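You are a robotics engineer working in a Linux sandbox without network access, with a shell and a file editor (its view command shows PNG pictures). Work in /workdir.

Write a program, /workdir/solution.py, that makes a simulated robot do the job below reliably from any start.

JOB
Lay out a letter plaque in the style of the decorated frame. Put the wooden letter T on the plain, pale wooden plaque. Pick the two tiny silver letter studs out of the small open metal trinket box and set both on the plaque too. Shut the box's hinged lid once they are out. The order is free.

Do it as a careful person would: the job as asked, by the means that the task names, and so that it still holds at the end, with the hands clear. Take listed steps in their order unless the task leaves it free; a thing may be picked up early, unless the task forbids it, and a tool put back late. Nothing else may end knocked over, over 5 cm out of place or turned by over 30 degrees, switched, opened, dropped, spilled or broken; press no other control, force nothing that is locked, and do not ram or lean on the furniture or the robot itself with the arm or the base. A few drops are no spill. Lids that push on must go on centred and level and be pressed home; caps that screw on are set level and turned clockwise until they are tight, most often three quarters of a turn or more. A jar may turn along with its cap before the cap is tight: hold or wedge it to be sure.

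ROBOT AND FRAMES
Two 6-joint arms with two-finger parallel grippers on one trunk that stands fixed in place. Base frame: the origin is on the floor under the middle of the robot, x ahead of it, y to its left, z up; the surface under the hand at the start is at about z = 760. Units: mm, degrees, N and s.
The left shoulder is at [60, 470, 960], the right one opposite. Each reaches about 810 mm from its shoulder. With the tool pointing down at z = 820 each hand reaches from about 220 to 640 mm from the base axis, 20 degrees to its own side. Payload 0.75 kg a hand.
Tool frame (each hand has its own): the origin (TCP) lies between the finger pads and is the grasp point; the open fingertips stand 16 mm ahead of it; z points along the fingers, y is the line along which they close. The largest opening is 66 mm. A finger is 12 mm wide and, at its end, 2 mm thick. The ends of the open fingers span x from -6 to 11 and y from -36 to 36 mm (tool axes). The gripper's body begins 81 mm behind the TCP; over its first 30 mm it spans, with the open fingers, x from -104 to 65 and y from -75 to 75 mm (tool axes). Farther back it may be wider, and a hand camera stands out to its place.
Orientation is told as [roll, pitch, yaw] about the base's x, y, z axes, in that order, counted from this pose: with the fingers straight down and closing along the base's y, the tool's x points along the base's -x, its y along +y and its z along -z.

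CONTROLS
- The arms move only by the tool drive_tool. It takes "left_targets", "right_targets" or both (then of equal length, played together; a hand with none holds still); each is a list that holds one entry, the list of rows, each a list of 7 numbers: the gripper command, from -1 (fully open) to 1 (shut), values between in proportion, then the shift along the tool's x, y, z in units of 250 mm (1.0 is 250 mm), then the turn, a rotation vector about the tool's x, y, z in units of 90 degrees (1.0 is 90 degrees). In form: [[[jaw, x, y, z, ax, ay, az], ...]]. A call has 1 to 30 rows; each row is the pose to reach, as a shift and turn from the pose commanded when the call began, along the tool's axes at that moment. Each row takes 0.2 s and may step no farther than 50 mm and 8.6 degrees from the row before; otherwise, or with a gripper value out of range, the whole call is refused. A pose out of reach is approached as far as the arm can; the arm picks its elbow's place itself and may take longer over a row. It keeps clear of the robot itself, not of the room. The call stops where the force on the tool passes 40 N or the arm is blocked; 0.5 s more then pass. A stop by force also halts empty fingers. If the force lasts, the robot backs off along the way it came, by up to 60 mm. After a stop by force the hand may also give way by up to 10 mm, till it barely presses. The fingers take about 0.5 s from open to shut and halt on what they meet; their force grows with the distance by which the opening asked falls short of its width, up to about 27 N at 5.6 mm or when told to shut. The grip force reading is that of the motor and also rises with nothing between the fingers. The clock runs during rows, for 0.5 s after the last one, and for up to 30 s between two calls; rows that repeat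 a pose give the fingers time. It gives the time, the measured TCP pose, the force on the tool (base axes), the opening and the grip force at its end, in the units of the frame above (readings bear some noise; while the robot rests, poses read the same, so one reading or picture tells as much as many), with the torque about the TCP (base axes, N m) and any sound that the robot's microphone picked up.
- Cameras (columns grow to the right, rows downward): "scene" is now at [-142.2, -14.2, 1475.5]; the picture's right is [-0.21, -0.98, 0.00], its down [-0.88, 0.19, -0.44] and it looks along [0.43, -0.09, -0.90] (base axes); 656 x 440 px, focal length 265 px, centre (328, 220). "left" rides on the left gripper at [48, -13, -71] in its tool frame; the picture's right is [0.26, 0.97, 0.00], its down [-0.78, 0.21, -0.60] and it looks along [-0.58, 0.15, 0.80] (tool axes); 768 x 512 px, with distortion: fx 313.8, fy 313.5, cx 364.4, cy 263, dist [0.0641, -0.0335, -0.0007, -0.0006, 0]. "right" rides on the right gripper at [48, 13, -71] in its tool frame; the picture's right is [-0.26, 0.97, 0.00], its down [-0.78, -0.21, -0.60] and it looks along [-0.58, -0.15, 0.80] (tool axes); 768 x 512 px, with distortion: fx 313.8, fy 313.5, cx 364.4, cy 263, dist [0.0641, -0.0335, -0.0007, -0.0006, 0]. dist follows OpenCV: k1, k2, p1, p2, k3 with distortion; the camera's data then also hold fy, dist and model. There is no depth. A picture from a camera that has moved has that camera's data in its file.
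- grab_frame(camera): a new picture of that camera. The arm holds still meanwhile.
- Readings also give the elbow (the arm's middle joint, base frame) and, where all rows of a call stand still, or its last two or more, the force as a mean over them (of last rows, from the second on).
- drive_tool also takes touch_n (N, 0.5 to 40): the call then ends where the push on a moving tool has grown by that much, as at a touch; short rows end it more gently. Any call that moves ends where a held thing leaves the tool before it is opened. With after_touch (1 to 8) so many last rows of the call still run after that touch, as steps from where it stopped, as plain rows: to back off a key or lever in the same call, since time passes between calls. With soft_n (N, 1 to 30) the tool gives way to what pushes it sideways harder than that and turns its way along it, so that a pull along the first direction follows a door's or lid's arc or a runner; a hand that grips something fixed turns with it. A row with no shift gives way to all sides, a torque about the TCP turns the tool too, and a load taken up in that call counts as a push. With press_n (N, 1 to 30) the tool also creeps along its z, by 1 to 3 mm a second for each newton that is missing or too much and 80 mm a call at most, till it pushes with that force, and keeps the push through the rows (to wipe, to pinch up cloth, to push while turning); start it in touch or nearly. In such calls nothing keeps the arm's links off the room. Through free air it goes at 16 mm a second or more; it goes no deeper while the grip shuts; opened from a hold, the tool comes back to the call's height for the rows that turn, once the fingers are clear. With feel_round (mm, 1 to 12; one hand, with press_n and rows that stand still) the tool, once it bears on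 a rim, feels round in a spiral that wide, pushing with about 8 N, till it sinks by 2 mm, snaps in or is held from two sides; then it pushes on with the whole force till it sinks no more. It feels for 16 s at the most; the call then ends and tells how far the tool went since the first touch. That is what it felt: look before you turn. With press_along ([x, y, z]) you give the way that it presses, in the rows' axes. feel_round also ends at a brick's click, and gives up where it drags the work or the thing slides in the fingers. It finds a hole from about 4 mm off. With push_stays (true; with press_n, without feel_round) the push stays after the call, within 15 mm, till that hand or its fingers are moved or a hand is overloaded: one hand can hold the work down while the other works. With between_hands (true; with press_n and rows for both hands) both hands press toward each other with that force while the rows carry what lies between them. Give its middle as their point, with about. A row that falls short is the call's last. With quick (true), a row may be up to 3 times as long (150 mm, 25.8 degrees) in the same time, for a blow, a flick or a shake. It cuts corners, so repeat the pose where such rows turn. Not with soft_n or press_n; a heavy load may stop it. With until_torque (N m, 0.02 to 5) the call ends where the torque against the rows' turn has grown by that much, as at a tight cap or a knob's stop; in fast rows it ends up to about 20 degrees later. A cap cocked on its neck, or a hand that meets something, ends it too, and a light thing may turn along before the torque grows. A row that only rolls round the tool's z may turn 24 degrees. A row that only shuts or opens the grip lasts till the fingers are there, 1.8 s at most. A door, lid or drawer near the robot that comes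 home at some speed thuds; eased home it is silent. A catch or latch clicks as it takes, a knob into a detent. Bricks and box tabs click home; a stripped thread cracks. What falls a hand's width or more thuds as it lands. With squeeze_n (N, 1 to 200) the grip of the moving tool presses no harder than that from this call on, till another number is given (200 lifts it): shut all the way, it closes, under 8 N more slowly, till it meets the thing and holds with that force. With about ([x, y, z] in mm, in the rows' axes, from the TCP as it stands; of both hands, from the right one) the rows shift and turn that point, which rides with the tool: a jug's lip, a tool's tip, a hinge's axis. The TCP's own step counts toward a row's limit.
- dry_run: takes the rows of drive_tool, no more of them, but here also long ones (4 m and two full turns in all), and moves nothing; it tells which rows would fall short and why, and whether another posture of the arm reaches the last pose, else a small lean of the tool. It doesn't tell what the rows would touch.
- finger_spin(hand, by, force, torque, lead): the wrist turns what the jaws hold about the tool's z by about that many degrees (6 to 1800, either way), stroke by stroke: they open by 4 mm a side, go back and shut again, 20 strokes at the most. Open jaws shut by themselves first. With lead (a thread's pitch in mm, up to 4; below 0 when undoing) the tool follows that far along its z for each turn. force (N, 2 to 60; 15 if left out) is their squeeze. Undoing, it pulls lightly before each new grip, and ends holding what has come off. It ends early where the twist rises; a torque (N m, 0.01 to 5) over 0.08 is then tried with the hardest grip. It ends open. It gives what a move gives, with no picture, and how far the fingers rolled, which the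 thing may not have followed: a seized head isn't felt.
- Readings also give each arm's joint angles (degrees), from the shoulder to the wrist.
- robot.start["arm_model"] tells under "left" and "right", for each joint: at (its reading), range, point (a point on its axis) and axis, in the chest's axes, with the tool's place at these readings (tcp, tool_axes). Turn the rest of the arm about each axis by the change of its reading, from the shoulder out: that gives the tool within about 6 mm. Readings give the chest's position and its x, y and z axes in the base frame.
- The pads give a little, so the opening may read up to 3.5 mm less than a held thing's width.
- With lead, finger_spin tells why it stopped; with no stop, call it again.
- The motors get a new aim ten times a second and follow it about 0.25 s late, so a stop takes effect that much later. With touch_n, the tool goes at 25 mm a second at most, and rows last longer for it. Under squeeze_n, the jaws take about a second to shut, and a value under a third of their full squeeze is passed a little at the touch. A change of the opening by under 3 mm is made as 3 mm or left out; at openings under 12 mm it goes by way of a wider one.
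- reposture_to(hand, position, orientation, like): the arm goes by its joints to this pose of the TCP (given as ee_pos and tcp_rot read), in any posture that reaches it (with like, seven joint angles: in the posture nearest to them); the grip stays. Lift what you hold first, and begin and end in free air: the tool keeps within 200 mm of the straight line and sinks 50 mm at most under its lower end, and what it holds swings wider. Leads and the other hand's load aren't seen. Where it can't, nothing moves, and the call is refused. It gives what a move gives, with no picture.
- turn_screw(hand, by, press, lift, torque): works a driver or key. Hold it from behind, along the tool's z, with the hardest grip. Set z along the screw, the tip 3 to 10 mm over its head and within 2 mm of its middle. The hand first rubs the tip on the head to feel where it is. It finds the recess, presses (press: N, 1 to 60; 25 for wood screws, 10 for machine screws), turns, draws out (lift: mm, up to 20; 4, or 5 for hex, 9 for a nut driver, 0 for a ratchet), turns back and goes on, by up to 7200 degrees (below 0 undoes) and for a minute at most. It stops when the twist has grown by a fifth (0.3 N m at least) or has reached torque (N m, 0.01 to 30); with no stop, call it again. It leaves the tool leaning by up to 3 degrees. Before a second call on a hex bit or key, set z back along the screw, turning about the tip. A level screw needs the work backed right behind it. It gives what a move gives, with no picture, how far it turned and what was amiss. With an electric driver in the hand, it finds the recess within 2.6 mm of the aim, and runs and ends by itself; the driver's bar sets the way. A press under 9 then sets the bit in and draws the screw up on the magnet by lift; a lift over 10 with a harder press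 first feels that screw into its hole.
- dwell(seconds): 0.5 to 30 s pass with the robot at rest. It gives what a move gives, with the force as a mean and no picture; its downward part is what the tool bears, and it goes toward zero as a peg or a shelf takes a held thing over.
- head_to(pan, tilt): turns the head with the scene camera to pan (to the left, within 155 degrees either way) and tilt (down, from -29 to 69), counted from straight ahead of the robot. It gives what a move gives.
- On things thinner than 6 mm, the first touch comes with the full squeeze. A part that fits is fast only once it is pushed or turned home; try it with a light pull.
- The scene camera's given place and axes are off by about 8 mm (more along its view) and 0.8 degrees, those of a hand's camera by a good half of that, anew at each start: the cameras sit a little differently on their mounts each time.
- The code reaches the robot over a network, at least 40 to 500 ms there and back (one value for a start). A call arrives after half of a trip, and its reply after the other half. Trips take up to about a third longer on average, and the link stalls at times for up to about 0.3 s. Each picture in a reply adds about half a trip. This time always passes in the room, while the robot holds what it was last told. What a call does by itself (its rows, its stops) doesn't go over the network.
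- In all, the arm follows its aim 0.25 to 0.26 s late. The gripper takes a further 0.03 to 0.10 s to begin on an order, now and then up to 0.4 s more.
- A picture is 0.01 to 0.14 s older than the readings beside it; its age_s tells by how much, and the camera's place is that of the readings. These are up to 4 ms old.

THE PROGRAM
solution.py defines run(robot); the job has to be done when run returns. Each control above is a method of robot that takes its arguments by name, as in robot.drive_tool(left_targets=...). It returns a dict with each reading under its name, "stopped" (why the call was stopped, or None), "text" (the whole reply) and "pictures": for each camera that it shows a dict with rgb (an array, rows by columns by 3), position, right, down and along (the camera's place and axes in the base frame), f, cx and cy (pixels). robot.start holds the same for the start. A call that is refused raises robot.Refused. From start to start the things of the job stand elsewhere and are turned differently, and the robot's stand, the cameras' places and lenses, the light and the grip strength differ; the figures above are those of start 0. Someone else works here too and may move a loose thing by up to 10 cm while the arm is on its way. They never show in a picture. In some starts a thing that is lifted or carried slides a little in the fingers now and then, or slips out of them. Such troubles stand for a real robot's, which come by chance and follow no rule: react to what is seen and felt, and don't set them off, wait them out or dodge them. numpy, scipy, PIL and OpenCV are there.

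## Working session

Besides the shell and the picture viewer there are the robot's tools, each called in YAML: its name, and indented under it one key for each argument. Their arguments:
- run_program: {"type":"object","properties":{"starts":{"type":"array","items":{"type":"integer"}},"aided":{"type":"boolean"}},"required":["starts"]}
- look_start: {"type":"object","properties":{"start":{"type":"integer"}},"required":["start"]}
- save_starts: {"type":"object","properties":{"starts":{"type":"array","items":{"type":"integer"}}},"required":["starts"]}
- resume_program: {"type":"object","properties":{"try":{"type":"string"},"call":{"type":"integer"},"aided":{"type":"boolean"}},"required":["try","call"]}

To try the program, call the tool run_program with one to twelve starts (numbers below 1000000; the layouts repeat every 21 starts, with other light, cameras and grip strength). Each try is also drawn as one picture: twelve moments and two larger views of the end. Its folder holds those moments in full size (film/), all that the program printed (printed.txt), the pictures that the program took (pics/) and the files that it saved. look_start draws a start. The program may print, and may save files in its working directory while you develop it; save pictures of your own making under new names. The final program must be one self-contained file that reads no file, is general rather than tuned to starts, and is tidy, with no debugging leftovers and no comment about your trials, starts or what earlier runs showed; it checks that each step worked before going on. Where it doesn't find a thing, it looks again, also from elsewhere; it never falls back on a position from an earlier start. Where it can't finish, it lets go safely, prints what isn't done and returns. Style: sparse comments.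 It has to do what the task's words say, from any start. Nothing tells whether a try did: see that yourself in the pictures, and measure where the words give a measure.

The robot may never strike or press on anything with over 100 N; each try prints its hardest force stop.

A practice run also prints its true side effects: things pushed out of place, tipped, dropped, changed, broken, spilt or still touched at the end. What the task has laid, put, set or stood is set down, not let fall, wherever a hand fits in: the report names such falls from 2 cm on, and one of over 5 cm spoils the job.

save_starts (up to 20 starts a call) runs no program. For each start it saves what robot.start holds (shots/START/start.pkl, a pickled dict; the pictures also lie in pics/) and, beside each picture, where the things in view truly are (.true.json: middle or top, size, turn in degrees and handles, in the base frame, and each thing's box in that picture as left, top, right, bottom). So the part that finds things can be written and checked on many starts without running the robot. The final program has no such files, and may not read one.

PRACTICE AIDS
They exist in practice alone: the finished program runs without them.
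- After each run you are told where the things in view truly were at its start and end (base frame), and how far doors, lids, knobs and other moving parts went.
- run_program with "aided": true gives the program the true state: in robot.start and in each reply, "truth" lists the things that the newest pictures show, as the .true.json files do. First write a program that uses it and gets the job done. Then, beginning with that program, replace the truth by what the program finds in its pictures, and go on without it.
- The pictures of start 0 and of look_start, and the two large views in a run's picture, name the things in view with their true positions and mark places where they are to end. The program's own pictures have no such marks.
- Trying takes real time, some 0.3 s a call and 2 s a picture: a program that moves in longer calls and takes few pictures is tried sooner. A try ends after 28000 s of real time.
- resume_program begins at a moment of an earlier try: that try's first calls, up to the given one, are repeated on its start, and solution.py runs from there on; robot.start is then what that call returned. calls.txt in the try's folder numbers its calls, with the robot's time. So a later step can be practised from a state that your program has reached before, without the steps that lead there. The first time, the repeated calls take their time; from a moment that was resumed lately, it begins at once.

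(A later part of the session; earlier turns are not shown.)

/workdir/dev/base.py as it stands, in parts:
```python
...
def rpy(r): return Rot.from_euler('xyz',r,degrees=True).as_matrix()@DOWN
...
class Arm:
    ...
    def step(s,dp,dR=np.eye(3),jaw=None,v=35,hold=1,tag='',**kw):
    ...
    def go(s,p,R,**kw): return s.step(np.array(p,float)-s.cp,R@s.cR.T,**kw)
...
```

```bash
cd /workdir && cat src/a_geom.py && cat src/b_vision.py
```

```text
"""Lay out the letter plaque: the T and both studs onto the plaque, then shut the trinket box.

The arms' readings are off by several degrees, so every step is steered by the hand's own
camera, which is first located from the fingertips and levelled from the plaque's outline.
"""
import cv2
import numpy as np
from scipy.ndimage import map_coordinates
from scipy.spatial.transform import Rotation

UP = np.array([0., 0., 1.])
DOWN = np.diag([-1., 1., -1.])
TABLE = 760.
PLAQUE_TOP = TABLE + 12
BOX_FLOOR = TABLE + 9
HINGE_OUT, HINGE_Z, LID_OPEN = 36.8, TABLE + 21, 105.
STUD_RADIUS, STUD_HEIGHT = 6.5, 3.
PINCH = np.array([2.5, 0., 16.2])  # middle of the fingertips, tool frame
FULL_OPENING = 66.


class Failed(Exception):
    pass


def turn(vector):
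    return Rotation.from_rotvec(vector, degrees=True).as_matrix()


def rotvec(R):
    return Rotation.from_matrix(R).as_rotvec(degrees=True)


def unit(v):
    return v / (np.linalg.norm(v, axis=-1, keepdims=True) + 1e-12)


def wrap(angle, period=360):
    return (angle + period / 2) % period - period / 2


def heading(yaw):
    return np.array([np.cos(np.radians(yaw)), np.sin(np.radians(yaw)), 0.])


def bearing(v):
    return np.degrees(np.arctan2(v[1], v[0]))


def at_height(p, z):
    return np.array([p[0], p[1], z], float)


def gap(a, b):
    return np.hypot(a[0] - b[0], a[1] - b[1])


def attitude(yaw, lean=(0., 0., 0.)):
    """Fingers down and the camera looking towards yaw, then leant by a level rotation vector."""
    return turn(lean) @ turn(UP * yaw) @ DOWN


def yaw_and_lean(R):
    axis = np.cross(-UP, R[:, 2])
    lean = unit(axis) * np.degrees(np.arctan2(np.linalg.norm(axis), -R[2, 2]))
    return bearing(-turn(-lean) @ R[:, 0]), lean


def solve(misfit, x, mean, prior, scale, rounds=4):
    """Gauss-Newton with Cauchy weights on the misfits; prior is an information matrix."""
    for _ in range(rounds):
        r = misfit(x)
        J = np.stack([(misfit(x + d) - r) / .01 for d in .01 * np.eye(len(x))], 1)
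        w = 1 / (1 + (r / scale) ** 2)
        info = J.T @ (J * w[:, None]) + prior
        x = x - np.linalg.solve(info, J.T @ (w * r) + prior @ (x - mean))
    return x, misfit(x), info


# ---------------------------------------------------------------- seeing

class Shape:
    """A flat outline, counter-clockwise. A pose is (x, y, yaw, height of what it lies on)."""

    def __init__(self, corners, height, period, channel, step):
        self.corners = np.array(corners, float)
        self.height, self.period, self.channel = height, period, channel
        self.radius = np.linalg.norm(self.corners, axis=1).max()
        points, along = [], []
        for a, b in zip(self.corners, np.roll(self.corners, -1, 0)):
            length = np.linalg.norm(b - a)
            for t in np.linspace(1.8, length - 1.8, round(length / step)):
                points.append([*(a + unit(b - a) * t), 0.])
                along.append([*unit(b - a), 0.])
        self.points, self.along = np.array(points), np.array(along)
        self.out = np.cross(self.along, UP)

    def outline(self, pose):
        R = turn(UP * pose[2]).T
        return self.points @ R + at_height(pose, pose[3] + self.height), self.along @ R, self.out @ R

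    def inside(self, pose, point):
        """How far a point lies inside the outline; negative outside."""
        local = turn(UP * -pose[2]) @ at_height(np.subtract(point[:2], pose[:2]), 0)
        return cv2.pointPolygonTest(self.corners.astype(np.float32), (float(local[0]), float(local[1])), True)


PLAQUE = Shape([(60, 42.5), (-60, 42.5), (-60, -42.5), (60, -42.5)], 12., 180, 'pale', 4.)
LETTER = Shape([(35, -25), (35, 25), (20, 25), (20, 8), (-35, 8), (-35, -8), (20, -8), (20, -25)],
               8., 360, 'pale', 2.5)
BOX = Shape([38 * heading(a)[:2] for a in np.arange(22.5, 360, 45)], 20., 45, 'drab', 2.5)


def lid_outline(box, angle):
    """The lid's edge; the box's yaw points to its hinge."""
    n = heading(box[2])
    a = np.radians(angle)
    R = np.stack([n * np.cos(a) - UP * np.sin(a), np.cross(UP, n), n * np.sin(a) + UP * np.cos(a)])
    hinge = at_height(box, HINGE_Z) + HINGE_OUT * n
    return hinge + (BOX.points + [-HINGE_OUT, 0, 0]) @ R, BOX.along @ R, BOX.out @ R


class View:
    def __init__(self, picture):
        self.rgb = np.asarray(picture['rgb'], np.float32)
        axes = np.stack([picture['right'], picture['down'], picture['along']], 1)
        self.pose = np.array(picture['position'], float), Rotation.from_matrix(axes).as_matrix()
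        self.focal = np.array([picture['f'], picture.get('fy', picture['f'])])
        self.centre = np.array([picture['cx'], picture['cy']])
        self.dist = np.zeros(5) if picture.get('dist') is None else picture['dist']
        r, g, b = cv2.split(cv2.GaussianBlur(self.rgb, (0, 0), .7) + 4)
        # Colour ratios hardly change in shadow; the desk is a strong orange.
        self.pale = (g + .7 * b) / r
        self.drab = ((g + b) / 2 - r) / (r + 60) * 1.5
        self.dark = -r / 255
        self.free = np.zeros(r.shape, np.float32)
        self.free[4:-4, 4:-4] = 1

    def project(self, X, pose=None):
        p, R = pose or self.pose
        q = (X - p) @ R
        z = np.maximum(q[..., 2], 1.)
        x, y = q[..., 0] / z, q[..., 1] / z
        r2 = np.minimum(x * x + y * y, 2.6)
        k1, k2, p1, p2, k3 = self.dist
        k = 1 + r2 * (k1 + r2 * (k2 + r2 * k3))
        bent = [x * k + 2 * p1 * x * y + p2 * (r2 + 2 * x * x), y * k + p1 * (r2 + 2 * y * y) + 2 * p2 * x * y]
        return np.stack(bent, -1) * self.focal + self.centre

    @staticmethod
    def sample(image, uv):
        return map_coordinates(image, [uv[..., 1], uv[..., 0]], order=1)

    def hide(self, X, pose=None):
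        hull = cv2.convexHull(np.clip(self.project(X, pose), -9999, 9999).astype(np.int32))
        cv2.fillConvexPoly(self.free, hull, 0)
        cv2.polylines(self.free, [hull], True, 0, 7)

    def from_above(self, image, centre, z, half, res):
        """The level plane z as seen from above: columns run along x, rows along y."""
        g = np.arange(-round(half / res), round(half / res) + 1) * res
        X = np.stack(np.broadcast_arrays(centre[0] + g[None, :], centre[1] + g[:, None], z), -1)
        u, v = cv2.split(self.project(X).astype(np.float32))
        return cv2.remap(image, u, v, cv2.INTER_LINEAR), cv2.remap(self.free, u, v, cv2.INTER_LINEAR) > .99, g

    def edges(self, image, outline, reach, pose=None, least=.05):
        """For each outline point, the nearby place where the image drops outwards."""
        X, along, out = outline
        u = self.project(X, pose)
        t = unit(self.project(X + .5 * along, pose) - u)
        n = t[:, ::-1] * [1, -1]
        n *= np.sign(((self.project(X + .5 * out, pose) - u) * n).sum(1))[:, None]
        s = np.arange(-reach - 1, reach + 1.01, .5)
        uv = u[:, None] + n[:, None] * s[None, :, None]
        value = sum(self.sample(image, uv + k * t[:, None]) for k in (-1.5, 0, 1.5)) / 3
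        free = self.sample(self.free, uv) > .99
        drop = (value[:, :-4] - value[:, 4:]) * (free[:, :-4] & free[:, 4:])
        k = (drop * (1 - .3 * (s[2:-2] / reach) ** 2)).argmax(1)
        i, j = np.arange(len(u)), np.clip(k, 1, drop.shape[1] - 2)
        a, b, c = drop[i, j - 1], drop[i, j], drop[i, j + 1]
        offset = s[2:-2][j] + .5 * np.clip(.5 * (a - c) / np.minimum(a - 2 * b + c, -1e-9), -1, 1)
        seen = free[:, len(s) // 2 - 3] & free[:, len(s) // 2 + 3]
        return u + n * offset[:, None], n, seen & (b > least) & (j == k), seen


def finger_outline():
    """The silhouette of the open fingertips, tool frame."""
    X, along, out = [], [], []
    for s in (-1, 1):
        front, back = (np.array([x, s * (FULL_OPENING / 2 + .3), PINCH[2]]) for x in (7.5, -2.4))
        for origin, step, span, outward in (
                (back, front - back, (.15, .85), (0, 0, 1)),
                (front + [0, 2 * s, 0], np.array([.24, .335 * s, -1]), (2, 24), (1, s, 0)),
                (back, np.array([-.33, .09 * s, -1]), (2, 34), (-1, 0, 0))):
            for t in np.linspace(*span, 13):
                X.append(origin + t * step)
                along.append(unit(step))
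                out.append(outward)
    return np.array(X), np.array(along), np.array(out, float)


def fit_mount(view, mount):
    """The camera's true place on the hand, and the share of the fingers' outline that agrees."""
    outline = finger_outline()
    prior = np.diag(np.array([6, 6, 6, .3, .3, .3]) ** -2.)

    def pose(x):
        return mount[0] + x[:3], turn(x[3:]) @ mount[1]

    fits = []
    for slide in (0, -7, 7, -14, 14):
        x = np.r_[slide * mount[1][:, 2], 0, 0, 0]
        for reach in (24, 16, 10, 6, 3, 3):
            e, n, ok, _ = view.edges(view.dark, outline, reach, pose(x))
            x, r, _ = solve(lambda x: ((view.project(outline[0][ok], pose(x)) - e[ok]) * n[ok]).sum(1),
                            x, 0, prior, max(.5, reach / 5))
        fits.append((pose(x), (abs(r) < 1).sum() / len(ok)))
        if fits[-1][1] > .92:
            break
    return max(fits, key=lambda fit: fit[1])


def hide_fingers(view, mount, opening):
    for s in (-1, 1):
        def cut(z, xs, ys):
            return [(x, s * (opening / 2 + y), z) for x in xs for y in ys]

        tip, middle = cut(PINCH[2], (-2.4, 7.5), (0, 2.3)), cut(-18, (-14, 15.8), (3, 14))
        root = cut(-45, (-23, 23), (5, 26))
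        for part in (tip + middle, middle + root, cut(-28, (-17, 18), (4, 24)) + root + cut(-45, (-20, 20), (50,))):
            view.hide(np.array(part, float), mount)


def candidates(view, shape, centre, half, base, count, res=2.):
    """The poses within half of centre at which the picture's gradients best follow the outline."""
    image, free, g = view.from_above(getattr(view, shape.channel), centre, base + shape.height,
                                     half + shape.radius, res)
    free = cv2.erode(free.astype(np.uint8), np.ones((3, 3)))
    slopes = [cv2.Sobel(image, cv2.CV_32F, i, 1 - i, scale=.125) * free for i in (1, 0)]
    slopes = [cv2.GaussianBlur(s / (np.hypot(*slopes) + .03), (0, 0), 1.2) for s in slopes]
    r = int(shape.radius / res) + 2
    yaws = np.arange(0, shape.period, 7.5)
    scores = np.zeros((len(yaws), *image.shape), np.float32)
    for score, yaw in zip(scores, yaws):
        X, _, out = shape.outline((0, 0, yaw, 0))
        for k, slope in enumerate(slopes):
            kernel = np.zeros((2 * r + 1, 2 * r + 1), np.float32)
            np.add.at(kernel, tuple(np.round(X[:, 1::-1] / res).astype(int).T + r), -out[:, k] / len(X))
            score += cv2.filter2D(slope, -1, kernel, borderType=cv2.BORDER_CONSTANT)
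    scores *= np.hypot(g[:, None], g[None, :]) < half
    found = []
    for _ in range(count):
        k, i, j = np.unravel_index(scores.argmax(), scores.shape)
        found.append(np.array([centre[0] + g[j], centre[1] + g[i], yaws[k], base]))
        scores[abs(wrap(yaws - yaws[k], shape.period)) < 25, max(i - 5, 0):i + 6, max(j - 5, 0):j + 6] = 0
    return found


class Fit:
    """An outline fitted to a picture, together with the camera's tilt about pivot and its height."""

    def __init__(self, view, shape, guess, pivot, doubt, reaches=(16, 10, 6, 4, 3)):
        def camera(x):
            R = turn([x[3], x[4], 0.])
            return pivot + UP * x[5] + R @ (view.pose[0] - pivot), R @ view.pose[1]

        def outline(x):
            return shape.outline((*x[:3], guess[3]))

        blur = 1.8 ** 2  # px^2 a point; the errors along one side are not independent
        prior = np.diag([1e-3, 1e-3, 3e-3, 0, 0, 0])
        prior[3:, 3:] = np.linalg.inv(doubt) * blur
        x = mean = np.r_[guess[:3], 0, 0, 0]
        for reach in reaches:
            e, n, ok, seen = view.edges(getattr(view, shape.channel), outline(x), reach, camera(x))
            x, r, info = solve(lambda x: ((view.project(outline(x)[0][ok], camera(x)) - e[ok]) * n[ok]).sum(1),
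                               x, mean, prior, max(.7, reach / 4))
        cov = np.linalg.inv(info) * blur
        self.pose, self.camera = np.r_[x[:3], guess[3]], camera(x)
        self.correction, self.doubt = x[3:], cov[3:, 3:]
        self.seen = seen.mean()
        self.match = (abs(r) < 1.2).sum() / max(seen.sum(), 1)
        self.score = self.match * self.seen ** .5
        given_camera = np.linalg.inv(info[:3, :3]) * blur
        self.firm = (np.diag(given_camera).max() < 2 and self.seen > .3
                     and x[3:] @ np.linalg.solve(doubt, x[3:]) < 30)


def locate(view, shape, near, half, pivot, doubt, least=.65, base=TABLE):
    """The best fit of a shape about near, or None."""
    fits = [Fit(view, shape, near, pivot, doubt)] if len(near) == 4 else []
    if not (fits and fits[0].firm and fits[0].match > .85):
        fits += [Fit(view, shape, guess, pivot, doubt) for guess in candidates(view, shape, near, half, base, 4)]
    return max((f for f in fits if f.firm and f.match > least), key=lambda f: f.score, default=None)


def find_lid(view, box):
    """The box's pose with its yaw towards the hinge, the open lid's angle and how well it fits."""
    def agreement(pose, angle):
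        outline = lid_outline(pose, angle)
        e, n, ok, seen = view.edges(view.dark, outline, 4, least=.08)
        return (ok * (1 - (np.linalg.norm(e - view.project(outline[0]), axis=1) / 6) ** 2)).sum() / len(ok)

    options = [(box + [0, 0, k, 0], angle) for k in range(0, 360, 45) for angle in np.arange(75, 112, 1.5)]
    scores = [agreement(*option) for option in options]
    return (*options[int(np.argmax(scores))], max(scores))


def find_studs(view, centre, half, base, res=.5):
    """Discs that are pinker than all that lies round them, as (place, contrast, brightness ratio)."""
    rgb, free, g = view.from_above(view.rgb, centre, base + STUD_HEIGHT - .5, half + 12, res)
    free = free.astype(np.float32)
    k = np.arange(-round(11 / res), round(11 / res) + 1) * res
    radius, angle = np.hypot(k[:, None], k[None, :]), np.degrees(np.arctan2(k[:, None], k[None, :]))

    def colour(region):
        kernel = (region / region.sum()).astype(np.float32)
        share = cv2.filter2D(free, -1, kernel)
        mean = cv2.filter2D(rgb * free[..., None], -1, kernel) / (share[..., None] + 1e-6) + 2
        return (mean[..., 0] + mean[..., 2]) / (2 * mean[..., 1]), mean.sum(2), share

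    disc, ring = radius < STUD_RADIUS - .3, (radius > STUD_RADIUS + .8) & (radius < 10.5)
    pink, light, share = colour(disc)
    ring_pink, ring_light, _ = colour(ring)
    steps = []
    for a in range(0, 360, 60):
        sector = abs(wrap(angle - a)) <= 45
        inner, outer = colour(disc & sector & (radius > 3)), colour(ring & sector)
        steps.append(np.where((inner[2] > .3) & (outer[2] > .3), inner[0] - outer[0], pink - ring_pink))
    score = (np.mean(steps, 0) + np.sort(steps, 0)[1]) / 2 * (share > .6) * (np.hypot(g[:, None], g[None, :]) < half)
    score = cv2.GaussianBlur(score, (0, 0), .5 / res)
    found = []
    while score.max() > .03 and len(found) < 12:
        i, j = np.unravel_index(score.argmax(), score.shape)
        found.append((np.array([centre[0] + g[j], centre[1] + g[i], base]), score[i, j], light[i, j] / ring_light[i, j]))
        score[np.hypot(g[:, None] - g[i], g[None, :] - g[j]) < 11] = 0
    return found
```

```bash
cd /workdir && cat dev/base.py && cat dev/kin.py && cat a8.py && cat sheet.py && ls -la . runs dev src
```

```text
import numpy as np, cv2, pickle
from scipy.spatial.transform import Rotation as Rot
DOWN=np.diag([-1.,1,-1])
def rpy(r): return Rot.from_euler('xyz',r,degrees=True).as_matrix()@DOWN
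LOG=[];MOV=[];VERB=False
class Arm:
    def __init__(s,robot,side):
        s.robot,s.side=robot,side; s.jaw=-1.; s.r=robot.start
        s.cp,s.cR=s.p,s.R
    @property
    def p(s): return np.array(s.r[s.side+'_ee_pos'])
    @property
    def R(s): return rpy(s.r[s.side+'_tcp_rot'])
    def step(s,dp,dR=np.eye(3),jaw=None,v=35,hold=1,tag='',**kw):
        if jaw is not None: s.jaw=jaw
        d=s.cR.T@np.array(dp,float); w=Rot.from_matrix(s.cR.T@dR@s.cR).as_rotvec(degrees=True)
        n=int(max(1,np.ceil(np.linalg.norm(d)/v),np.ceil(np.linalg.norm(w)/8)))
        rows=[[s.jaw,*(d*i/n/250),*(w*i/n/90)] for i in range(1,n+1)]
        rows+=[rows[-1]]*hold
        s.r=s.robot.drive_tool(**{s.side+'_targets':[[[float(x) for x in r] for r in rows]]},**kw)
        s.cp=s.cp+dp; s.cR=dR@s.cR
        k=s.side; MOV.append((k,s.cp.copy(),s.cR.copy(),{a:b for a,b in s.r.items() if a not in('pictures','text')},tag))
        if VERB: print(tag,k,'cmd',s.cp.round(1),'err',(s.p-s.cp).round(1),Rot.from_matrix(s.R@s.cR.T).as_rotvec(degrees=True).round(1),'F',s.r[k+'_wrist_force'],'w',s.r[k+'_grip_width'],s.r[k+'_gripper_force'],s.r['stopped'],'t',s.r['clock'])
        return s.r
    def go(s,p,R,**kw): return s.step(np.array(p,float)-s.cp,R@s.cR.T,**kw)
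    def snap(s,tag='',cam=None):
        r=s.robot.grab_frame(camera=cam or s.side)
        LOG.append(dict(tag=tag,side=s.side,r=r,arm=s.r)); return r
def save(robot):
    pickle.dump(dict(start=robot.start,log=LOG,mov=MOV),open('log.pkl','wb'))
def truth(robot,name):
    return [t for t in robot.start['truth'] if t['name']==name]

def reach(side,p,yaw,lim=585):
    sh=np.array([60,470 if side=='left' else -470,960.]); d=(np.array(p)-sh)*[1,1,0]; d/=np.linalg.norm(d)
    for t in range(0,60):
        R=Rot.from_rotvec(np.cross(d,[0,0,1])*t,degrees=True).as_matrix()@rpy([0,0,yaw])
        if np.linalg.norm(p-200*R[:,2]-sh)<lim: return R
import numpy as np
from scipy.spatial.transform import Rotation as Rot
class Kin:
    def __init__(s,start,side):
        m=start['arm_model'][side]; j=[0,1,3,4,5,6]; s.j=j
        C=np.array(start['chest axes']).T; o=np.array(start['chest position'])
        s.at=np.array(m['at'])[j]; s.pt=np.array(m['point'])[j]@C.T+o; s.ax=np.array(m['axis'])[j]@C.T
        s.ax/=np.linalg.norm(s.ax,axis=1,keepdims=True)
        s.p=C@m['tcp']+o; s.R=Rot.from_matrix(C@np.array(m['tool_axes']).T).as_matrix()
    def fk(s,q):
        R=np.eye(3);t=np.zeros(3);ax=[];pt=[]
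        for a,p,D in zip(s.ax,s.pt,Rot.from_rotvec(s.ax*(q-s.at)[:,None],degrees=True).as_matrix()):
            ax.append(R@a);pt.append(R@p+t); t=t+R@(p-D@p);R=R@D
        p=R@s.p+t; ax=np.array(ax)
        return p,R@s.R,np.r_[np.radians(np.cross(ax,p-np.array(pt))).T,ax.T]
    def ik(s,p,R,q):
        q=q.copy()
        for _ in range(30):
            a,B,J=s.fk(q); e=np.r_[p-a,Rot.from_matrix(R@B.T).as_rotvec(degrees=True)]
            if abs(e).max()<1e-3: break
            d=np.linalg.solve(J.T@J+1e-3*np.eye(6),J.T@e); q+=d*min(1,20/abs(d).max())
        return q
import pickle,time
exec(open('src/a_geom.py').read()+open('src/b_vision.py').read())
from sheet import sheet
np.set_printoptions(suppress=True,precision=1,linewidth=200)
def rpy(r): return Rotation.from_euler('xyz', r, degrees=True).as_matrix() @ DOWN
E=pickle.load(open('v/err.pkl','rb'))
for s in (0,1,12,15,8,3):
    D=pickle.load(open(f'runs/005_start{s}/log.pkl','rb')); st=D['start']; k='right'
    v=View(st['pictures'][k]); R=rpy(st[k+'_tcp_rot']); m0=(R.T@(v.pose[0]-st[k+'_ee_pos']),R.T@v.pose[1])
    M,q=fit_mount(View(D['log'][11]['r']['pictures'][k]),m0)
    a=[a for a in E if a['s']==s and a['k']==k][-1]; Re=a['Re']; dz=a['pe'][2]
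    B=np.array([t for t in st['truth'] if t['name']=='trinket box'][0]['centre'])
    for e in D['log'][10:14]:
        v=View(e['r']['pictures'][k]); tcp=np.array(e['arm'][k+'_ee_pos'])+UP*dz; R=Re@rpy(e['arm'][k+'_tcp_rot'])
        v.pose=tcp+R@M[0],R@M[1]; hide_fingers(v,M,66); t0=time.time()
        f=locate(v,BOX,B[:2],100,tcp,np.diag([1.5,1.5,2])**2)
        if not f: print('none'); continue
        v.pose=f.camera; b,ang,sc=find_lid(v,f.pose); S=find_studs(v,b,29,BOX_FLOOR)
        print(s,'m %.2f'%f.match,f.pose[:2]-B[:2],f.correction,'lid',round(b[2],1),ang,round(sc,2),[((p-b[[0,1,3]])[:2].round(1).tolist(),round(float(c),2)) for p,c,l in S[:3]],round(time.time()-t0,1))
    v=View(D['log'][0]['r']['pictures']['scene'])
    for sh,nm,dy in((PLAQUE,'wooden plaque',0),(LETTER,'wooden letter T',90),(BOX,'trinket box',22.5)):
        t=[t for t in st['truth'] if t['name']==nm][0];t0=time.time()
        F=[Fit(v,sh,g,v.pose[0],np.diag([.01,.01,.1])**2,(3,2,2)) for g in candidates(v,sh,(400,0),400,TABLE,4,2.5)]
        print('    ',nm,[(np.r_[f.pose[:2]-t['centre'][:2],wrap(f.pose[2]-t['yaw']-dy,sh.period)].round().astype(int).tolist(),round(float(f.match),2)) for f in F],round(time.time()-t0,1))
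import sys,pickle,cv2,numpy as np
def sheet(ims,cols,out,scale=1,labels=None):
    t=[]
    for i,im in enumerate(ims):
        im=cv2.resize(im,None,fx=scale,fy=scale,interpolation=cv2.INTER_AREA if scale<1 else cv2.INTER_CUBIC)
        if labels: cv2.putText(im,str(labels[i]),(5,18),0,0.55,(0,255,0),2)
        t.append(im)
    h=max(a.shape[0] for a in t); w=max(a.shape[1] for a in t)
    t=[cv2.copyMakeBorder(a,0,h-a.shape[0],0,w-a.shape[1],0) for a in t]
    while len(t)%cols: t.append(t[0]*0)
    cv2.imwrite(out,np.vstack([np.hstack(t[i:i+cols]) for i in range(0,len(t),cols)]))
if __name__=='__main__':
    d=pickle.load(open(sys.argv[1]+'/log.pkl','rb'))['log']
    idx=[int(a) for a in sys.argv[4:]]
    sheet([list(d[i]['r']['pictures'].values())[0]['rgb'][...,::-1].copy() for i in idx],int(sys.argv[2]),'v/s.png',float(sys.argv[3]),idx)
.:
total 88
drwxr-xr-x  9 agent agent 4096 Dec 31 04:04 .
drwxr-xr-x 22 root  root  4096 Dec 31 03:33 ..
-rw-r--r--  1 agent agent 1106 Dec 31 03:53 a1.py
-rw-r--r--  1 agent agent 1023 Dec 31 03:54 a2.py
-rw-r--r--  1 agent agent 3196 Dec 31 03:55 a3.py
-rw-r--r--  1 agent agent  702 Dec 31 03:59 a4.py
-rw-r--r--  1 agent agent 1999 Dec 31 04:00 a5.py
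-rw-r--r--  1 agent agent 1335 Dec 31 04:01 a6.py
-rw-r--r--  1 agent agent  978 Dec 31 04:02 a7.py
-rw-r--r--  1 agent agent 1867 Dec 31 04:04 a8.py
-rw-r--r--  1 agent agent  852 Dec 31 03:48 crop.py
drwxr-xr-x  2 agent agent 4096 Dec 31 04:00 dev
drwxr-xr-x  2 agent agent 4096 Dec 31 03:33 pics
drwxr-xr-x 10 agent agent 4096 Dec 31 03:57 runs
-rw-r--r--  1 agent agent  854 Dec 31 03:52 sheet.py
drwxr-xr-x 42 agent agent 4096 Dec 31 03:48 shots
-rw-r--r--  1 agent agent 2953 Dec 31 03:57 solution.py
drwxr-xr-x  2 agent agent 4096 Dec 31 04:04 src
drwxr-xr-x  3 agent agent 4096 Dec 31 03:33 start0
-rw-r--r--  1 agent agent  798 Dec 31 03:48 tab.py
drwxr-xr-x  2 agent agent 4096 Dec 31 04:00 v

dev:
total 40
drwxr-xr-x 2 agent agent 4096 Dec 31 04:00 .
drwxr-xr-x 9 agent agent 4096 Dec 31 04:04 ..
-rw-r--r-- 1 agent agent 2087 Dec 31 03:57 base.py
-rw-r--r-- 1 agent agent 1134 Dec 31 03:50 e1.py
-rw-r--r-- 1 agent agent  866 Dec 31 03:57 e2.py
-rw-r--r-- 1 agent agent 1139 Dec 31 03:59 kin.py
-rw-r--r-- 1 agent agent 3477 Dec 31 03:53 vis0.py
-rw-r--r-- 1 agent agent 8940 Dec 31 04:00 vis1.py

runs:
total 40
drwxr-xr-x 10 agent agent 4096 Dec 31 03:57 .
drwxr-xr-x  9 agent agent 4096 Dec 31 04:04 ..
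drwxr-xr-x  3 agent agent 4096 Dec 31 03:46 002_start1
drwxr-xr-x  4 agent agent 4096 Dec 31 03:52 004_start0
drwxr-xr-x  4 agent agent 4096 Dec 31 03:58 005_start0
drwxr-xr-x  4 agent agent 4096 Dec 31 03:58 005_start1
drwxr-xr-x  4 agent agent 4096 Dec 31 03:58 005_start12
drwxr-xr-x  4 agent agent 4096 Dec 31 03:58 005_start15
drwxr-xr-x  4 agent agent 4096 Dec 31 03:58 005_start3
drwxr-xr-x  4 agent agent 4096 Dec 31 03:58 005_start8

src:
total 28
drwxr-xr-x 2 agent agent  4096 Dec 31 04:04 .
drwxr-xr-x 9 agent agent  4096 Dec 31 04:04 ..
-rw-r--r-- 1 agent agent  2192 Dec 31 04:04 a_geom.py
-rw-r--r-- 1 agent agent 13170 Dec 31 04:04 b_vision.py
```

View /workdir/start0/pics/000_scene.png

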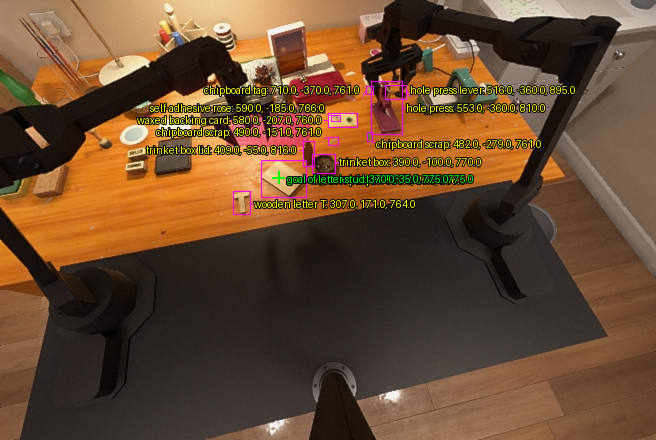

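```bash
cd /workdir && cat dev/e2.py && python sheet.py runs/005_start0 3 0.6 0 2 4 10 11 12 13 && python -c "
import pickle
D=pickle.load(open('runs/005_start0/log.pkl','rb'))
for t in D['start']['truth']: print(t)
print(D['mov'][-1][3].keys())
print([ (e['tag'],e['side']) for e in D['log']])
"
```

```text
def run(robot):
    L,R=Arm(robot,'left'),Arm(robot,'right')
    P,B,T=[np.array(truth(robot,n)[0]['centre']) for n in('wooden plaque','trinket box','wooden letter T')]
    R.go([300,-420,1020],rpy([0,0,0])); L.go([300,420,1020],rpy([0,0,0]))
    robot.head_to(pan=0,tilt=52); R.snap('scene','scene')
    def visit(A,c,dz,yaw,tag,back=15):
        p=c+[0,0,dz]-back*np.array([np.cos(np.radians(yaw)),np.sin(np.radians(yaw)),0])
        A.go(p,reach(A.side,p,yaw)); A.snap(tag)
    for dz,yaw in[(200,-40),(110,-40),(60,-40),(110,50),(110,-130)]: visit(L,T,dz,yaw,'T')
    for dz,yaw in[(200,-50),(140,-50),(140,30),(140,-130)]: visit(L,P,dz,yaw,'plaque')
    L.go([300,420,1020],rpy([0,0,0]))
    for dz,yaw in[(200,67),(130,67),(130,-20),(130,140)]: visit(R,B,dz,yaw,'box')
    for dz,yaw in[(200,55),(150,55),(150,-20)]: visit(R,P,dz,yaw,'plaque')
    save(robot)
{'name': 'wooden letter T', 'centre': [307.0, 171.0, 764.0], 'size': [50.0, 70.0, 8.0], 'yaw': -89.0, 'tilt': 0, 'foot_top_z': [760.0, 768.0]}
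{'name': 'wooden plaque', 'centre': [370.0, 35.0, 766.0], 'size': [120.0, 85.0, 12.0], 'yaw': 41.0, 'tilt': 0, 'foot_top_z': [760.0, 772.0]}
{'name': 'letter stud', 'centre': [386.0, -86.0, 771.0], 'size': [13.0, 13.0, 4.0], 'yaw': -90.0, 'tilt': 0, 'foot_top_z': [769.0, 772.0]}
{'name': 'letter stud', 'centre': [378.0, -111.0, 771.0], 'size': [13.0, 13.0, 4.0], 'yaw': -90.0, 'tilt': 0, 'foot_top_z': [769.0, 772.0]}
{'name': 'trinket box lid', 'centre': [409.0, -55.0, 816.0], 'handles': [[412.0, -47.0, 814.0]], 'moves': 'turns', 'axis': [-0.92, 0.38, 0.0], 'pivot': [404.0, -66.0, 781.0], 'now': 105.0, 'shut_open': [0.0, 105.0]}
{'name': 'hole press lever', 'centre': [516.0, -360.0, 895.0], 'handles': [[489.0, -360.0, 918.0]], 'moves': 'turns', 'axis': [0.0, -1.0, 0.0], 'pivot': [607.0, -360.0, 854.0], 'now': -0.0, 'shut_open': [0.0, 30.0]}
{'name': 'hole press pin', 'centre': [565.0, -360.0, 830.0], 'moves': 'slides', 'axis': [0.0, 0.0, -1.0], 'now': -0.0, 'shut_open': [0.0, 22.0]}
{'name': 'chipboard scrap', 'centre': [482.0, -279.0, 761.0], 'size': [42.0, 15.0, 2.0], 'yaw': -20.0, 'tilt': 0, 'foot_top_z': [760.0, 762.0]}
{'name': 'hole press', 'centre': [553.0, -360.0, 810.0], 'size': [72.0, 145.0, 100.0], 'yaw': -90.0, 'tilt': 0, 'foot_top_z': [760.0, 860.0]}
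{'name': 'self-adhesive rose', 'centre': [570.0, -230.0, 766.0], 'size': [23.0, 23.0, 11.0], 'yaw': -16.0, 'tilt': 0, 'foot_top_z': [761.0, 771.0]}
{'name': 'waxed backing card', 'centre': [580.0, -207.0, 760.0], 'size': [100.0, 60.0, 1.0], 'yaw': -98.0, 'tilt': 0, 'foot_top_z': [760.0, 761.0]}
{'name': 'chipboard scrap', 'centre': [490.0, -151.0, 761.0], 'size': [42.0, 15.0, 2.0], 'yaw': -65.0, 'tilt': 0, 'foot_top_z': [760.0, 762.0]}
{'name': 'self-adhesive rose', 'centre': [590.0, -185.0, 766.0], 'size': [27.0, 27.0, 10.0], 'yaw': -53.0, 'tilt': 0, 'foot_top_z': [761.0, 771.0]}
{'name': 'trinket box', 'centre': [390.0, -100.0, 770.0], 'size': [76.0, 76.0, 20.0], 'yaw': -90.0, 'tilt': 0, 'foot_top_z': [760.0, 780.0]}
{'name': 'chipboard scrap', 'centre': [681.0, -264.0, 761.0], 'size': [41.0, 15.0, 2.0], 'yaw': -130.0, 'tilt': 0, 'foot_top_z': [760.0, 762.0]}
{'name': 'chipboard tag', 'centre': [710.0, -370.0, 761.0], 'size': [70.0, 40.0, 2.0], 'yaw': -93.0, 'tilt': 0, 'foot_top_z': [760.0, 762.0]}
dict_keys(['stopped', 'clock', 'left_ee_pos', 'left_tcp_rot', 'left_wrist_force', 'left_torque', 'left_grip_width', 'left_gripper_force', 'left_joint angles', 'left_elbow', 'right_ee_pos', 'right_tcp_rot', 'right_wrist_force', 'right_torque', 'right_grip_width', 'right_gripper_force', 'right_joint angles', 'right_elbow', "right joints allow a turn about the tool's z of", 'chest position', 'chest axes', 'head pan, tilt', 'truth'])
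[('scene', 'right'), ('T', 'left'), ('T', 'left'), ('T', 'left'), ('T', 'left'), ('T', 'left'), ('plaque', 'left'), ('plaque', 'left'), ('plaque', 'left'), ('plaque', 'left'), ('box', 'right'), ('box', 'right'), ('box', 'right'), ('box', 'right'), ('plaque', 'right'), ('plaque', 'right'), ('plaque', 'right')]
```

View /workdir/v/s.png

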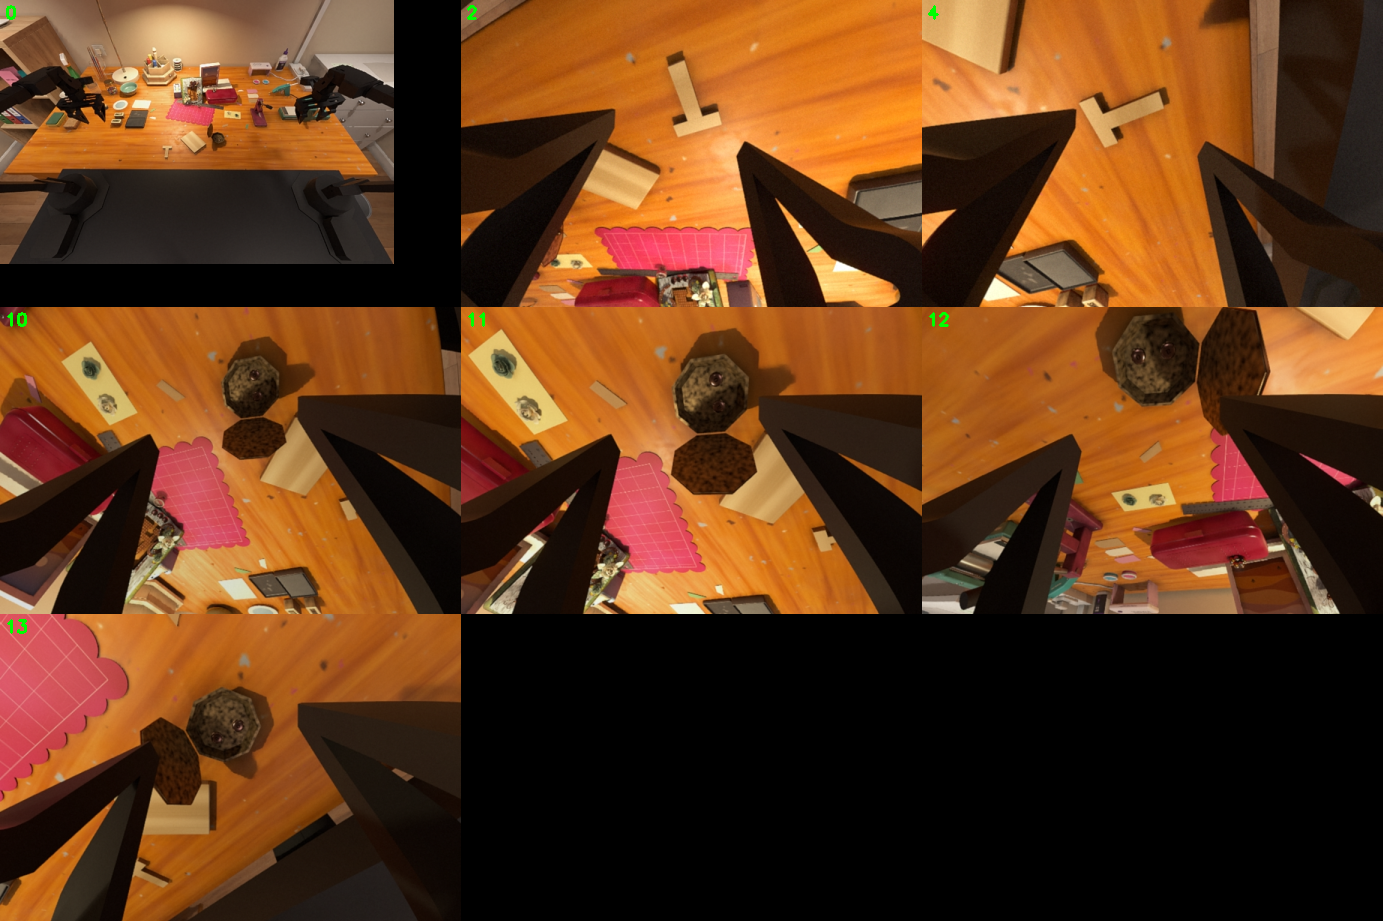

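```bash
cd /workdir && cat > a9.py <<'E'
import pickle,sys,numpy as np
sys.path.insert(0,'dev'); from kin import *
from base import rpy
np.set_printoptions(suppress=True,precision=2,linewidth=200)
for s in (0,1,12,15,8,3):
    D=pickle.load(open(f'runs/005_start{s}/log.pkl','rb')); st=D['start']
    for side in('left','right'):
        K=Kin(st,side); q0=np.array(st[side+'_joint angles'])[K.j]; A=[]
        for k,cp,cR,r,tag in D['mov']:
            if k!=side: continue
            q=np.array(r[k+'_joint angles'])[K.j]
            qr=K.ik(np.array(r[k+'_ee_pos']),rpy(r[k+'_tcp_rot']),q); qc=K.ik(cp,cR,q)
            A.append((q-q0,qc-qr)); q0=q
        d=np.array([a[0] for a in A]); l=np.array([a[1] for a in A])
        print(s,side[0],' | '.join('%5.2f±%.2f %5.2f±%.2f'%(np.median(l[d[:,j]>1,j]),np.std(l[d[:,j]>1,j]),np.median(l[d[:,j]<-1,j]),np.std(l[d[:,j]<-1,j])) for j in range(6)))
print(st['arm_model']['right'])
E
python a9.py 2>/dev/null
```

```text
0 l  0.17±0.06  0.19±0.50 |  0.79±0.15 -0.86±0.38 |  0.19±0.25 -0.39±0.22 |   nan±nan   nan±nan |  0.30±0.27  0.14±0.14 |  0.45±0.38 -0.37±0.63
0 r  0.11±0.04 -0.28±0.14 |  0.41±0.23 -0.58±0.00 |  0.59±0.10 -0.57±0.31 |   nan±nan   nan±nan |  0.27±0.20 -0.27±0.12 |  0.22±0.17 -0.29±0.10
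1 l  0.22±28.88 -0.55±0.93 |  0.83±7.49 -0.59±20.37 |  0.22±23.36 -0.30±20.81 | -5.00±6.96   nan±nan |  2.50±2.10  0.52±5.28 |  0.64±103.18 -0.07±42.78
1 r  0.10±0.02 -0.28±0.12 |  0.46±0.19 -0.91±0.00 |  0.73±0.14 -0.02±0.43 |   nan±nan   nan±nan | -0.20±0.24 -0.48±0.34 |  0.00±0.11 -0.18±0.11
12 l  0.21±0.12  0.13±0.23 |  0.54±0.09 -0.60±0.33 |  0.22±0.31 -0.45±0.17 |   nan±nan   nan±nan |  0.39±0.10 -0.58±0.05 |  0.44±0.33  0.08±0.28
12 r  0.09±0.07 -0.12±0.05 |  0.35±0.23 -0.91±0.00 |  0.55±0.14 -0.09±0.32 |   nan±nan   nan±nan | -0.18±0.01 -0.58±0.12 | -0.04±0.25 -0.29±0.11
15 l  0.27±39.81 -0.79±1.04 |  0.77±10.24 -0.79±19.12 |  0.05±32.10 -0.58±0.06 | -4.90±1.81 -4.37±0.00 | 11.56±11.09  0.08±17.76 | -38.03±94.77  0.23±104.19
15 r  0.02±0.02 -0.11±0.05 |  0.57±0.17 -0.61±0.00 |  0.11±0.20 -0.76±0.05 |   nan±nan   nan±nan |  0.23±0.08  0.05±0.21 |  0.05±0.10 -0.23±0.25
8 l  0.24±0.14 -0.10±0.20 |  0.57±0.24 -0.71±0.12 |  0.06±0.21 -0.22±0.44 |   nan±nan   nan±nan | -0.13±0.16  0.23±0.34 |  0.49±0.22 -0.02±0.22
8 r  0.12±0.04  0.00±0.17 |  0.28±0.43 -1.06±0.37 |  0.89±0.56  0.20±0.17 |   nan±nan   nan±nan | -0.31±0.17 -0.24±0.52 |  0.22±0.19 -0.17±0.18
3 l  0.12±0.15 -0.04±0.23 |  0.84±0.18 -0.71±0.34 |  0.19±0.13 -0.61±0.20 |   nan±nan   nan±nan |  0.29±0.15 -0.03±0.14 |  0.29±0.22 -0.20±0.27
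3 r  0.16±0.16  0.04±0.12 |  0.54±0.31 -1.02±0.33 |  0.20±0.23 -0.16±0.92 |   nan±nan   nan±nan |  0.12±0.67 -0.05±0.44 |  0.23±0.11 -0.18±0.17
{'at': [51.57, 15.3, 0.0, 82.07, -0.03, 83.22, 51.42], 'range': [[-175.0, 175.0], [-104.0, 70.0], [0.0, 0.0], [2.0, 178.0], [-175.0, 175.0], [-105.0, 126.0], [-175.0, 175.0]], 'point': [[60.0, -470.0, -48.1], [60.0, -470.0, 0.0], [60.0, -470.0, 0.0], [144.9, -363.0, 273.6], [268.2, -207.6, 248.0], [329.9, -129.9, 235.2], [329.2, -130.8, 130.4]], 'axis': [[0.0, 0.0, 1.0], [-0.7833, 0.6216, 0.0], [0.0, 0.0, 0.0], [-0.7833, 0.6216, 0.0], [0.6165, 0.7769, -0.1283], [-0.7834, 0.6215, -0.0005], [-0.0061, -0.0084, -0.9999]], 'slides': [False, False, False, False, False, False, False], 'tcp': [328.7, -131.6, 35.4], 'tool_axes': [[-1.0, -0.0018, 0.0053], [-0.0018, 1.0, -0.0084], [-0.0053, -0.0084, -1.0]]}
```

```bash
cd /workdir && cat > dev/e3.py <<'E'
def run(robot):
    np.set_printoptions(suppress=True,precision=1,linewidth=200)
    L,R=Arm(robot,'left'),Arm(robot,'right')
    L.go([300,420,1020],rpy([0,0,0]))
    R.step([0,0,50]); 
    def show(tag,p0,full=False):
        r=R.r; print(f'{tag:16s}',R.p,'d',R.p-p0,'e',R.p-R.cp,'F',np.array(r['right_wrist_force']),r['stopped'],round(r['clock'],1))
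        if full: print(r['text'][:400])
    def st(tag,d,full=False,**kw):
        p0=R.p; R.step(np.array(d,float),**kw); show(tag,p0,full)
    R.go([330,-230,900],rpy([0,0,45]),jaw=.3)
    st('down',[0,0,-80])
    u=np.array([.75,.66,0]); t=np.array([-.66,.75,0])
    for i in range(3): st('dn3',[0,0,-3])
    for i in range(4): st('tan2',t*2)
    for i in range(4): st('-tan2',-t*2)
    for i in range(3): st('-rad3',-u*3)
    for i in range(3): st('rad3',u*3)
    st('in40',-u*40); st('out40',u*40)
    p0=R.p; R.r=robot.dwell(seconds=5); show('dwell',p0)
    st('up20',[0,0,20]); st('dn20',[0,0,-20])
    st('touch3',[0,0,-60],touch_n=3,v=4,full=True)
    st('null',[0,0,0])
    st('touch3',[0,0,-30],touch_n=3,v=4)
    st('null',[0,0,0])
    st('touch6',[0,0,-30],touch_n=6,v=4)
    st('null',[0,0,0])
    st('up30',[0,0,30])
    st('press2',[0,0,0],press_n=2,hold=12,full=True)
    st('null',[0,0,0])
    st('up30',[0,0,30])
    for i in range(12): st('dn3',[0,0,-3])
    st('up30',[0,0,60])
E
cat dev/base.py dev/e3.py > solution.py
```

```text
(no output)
```

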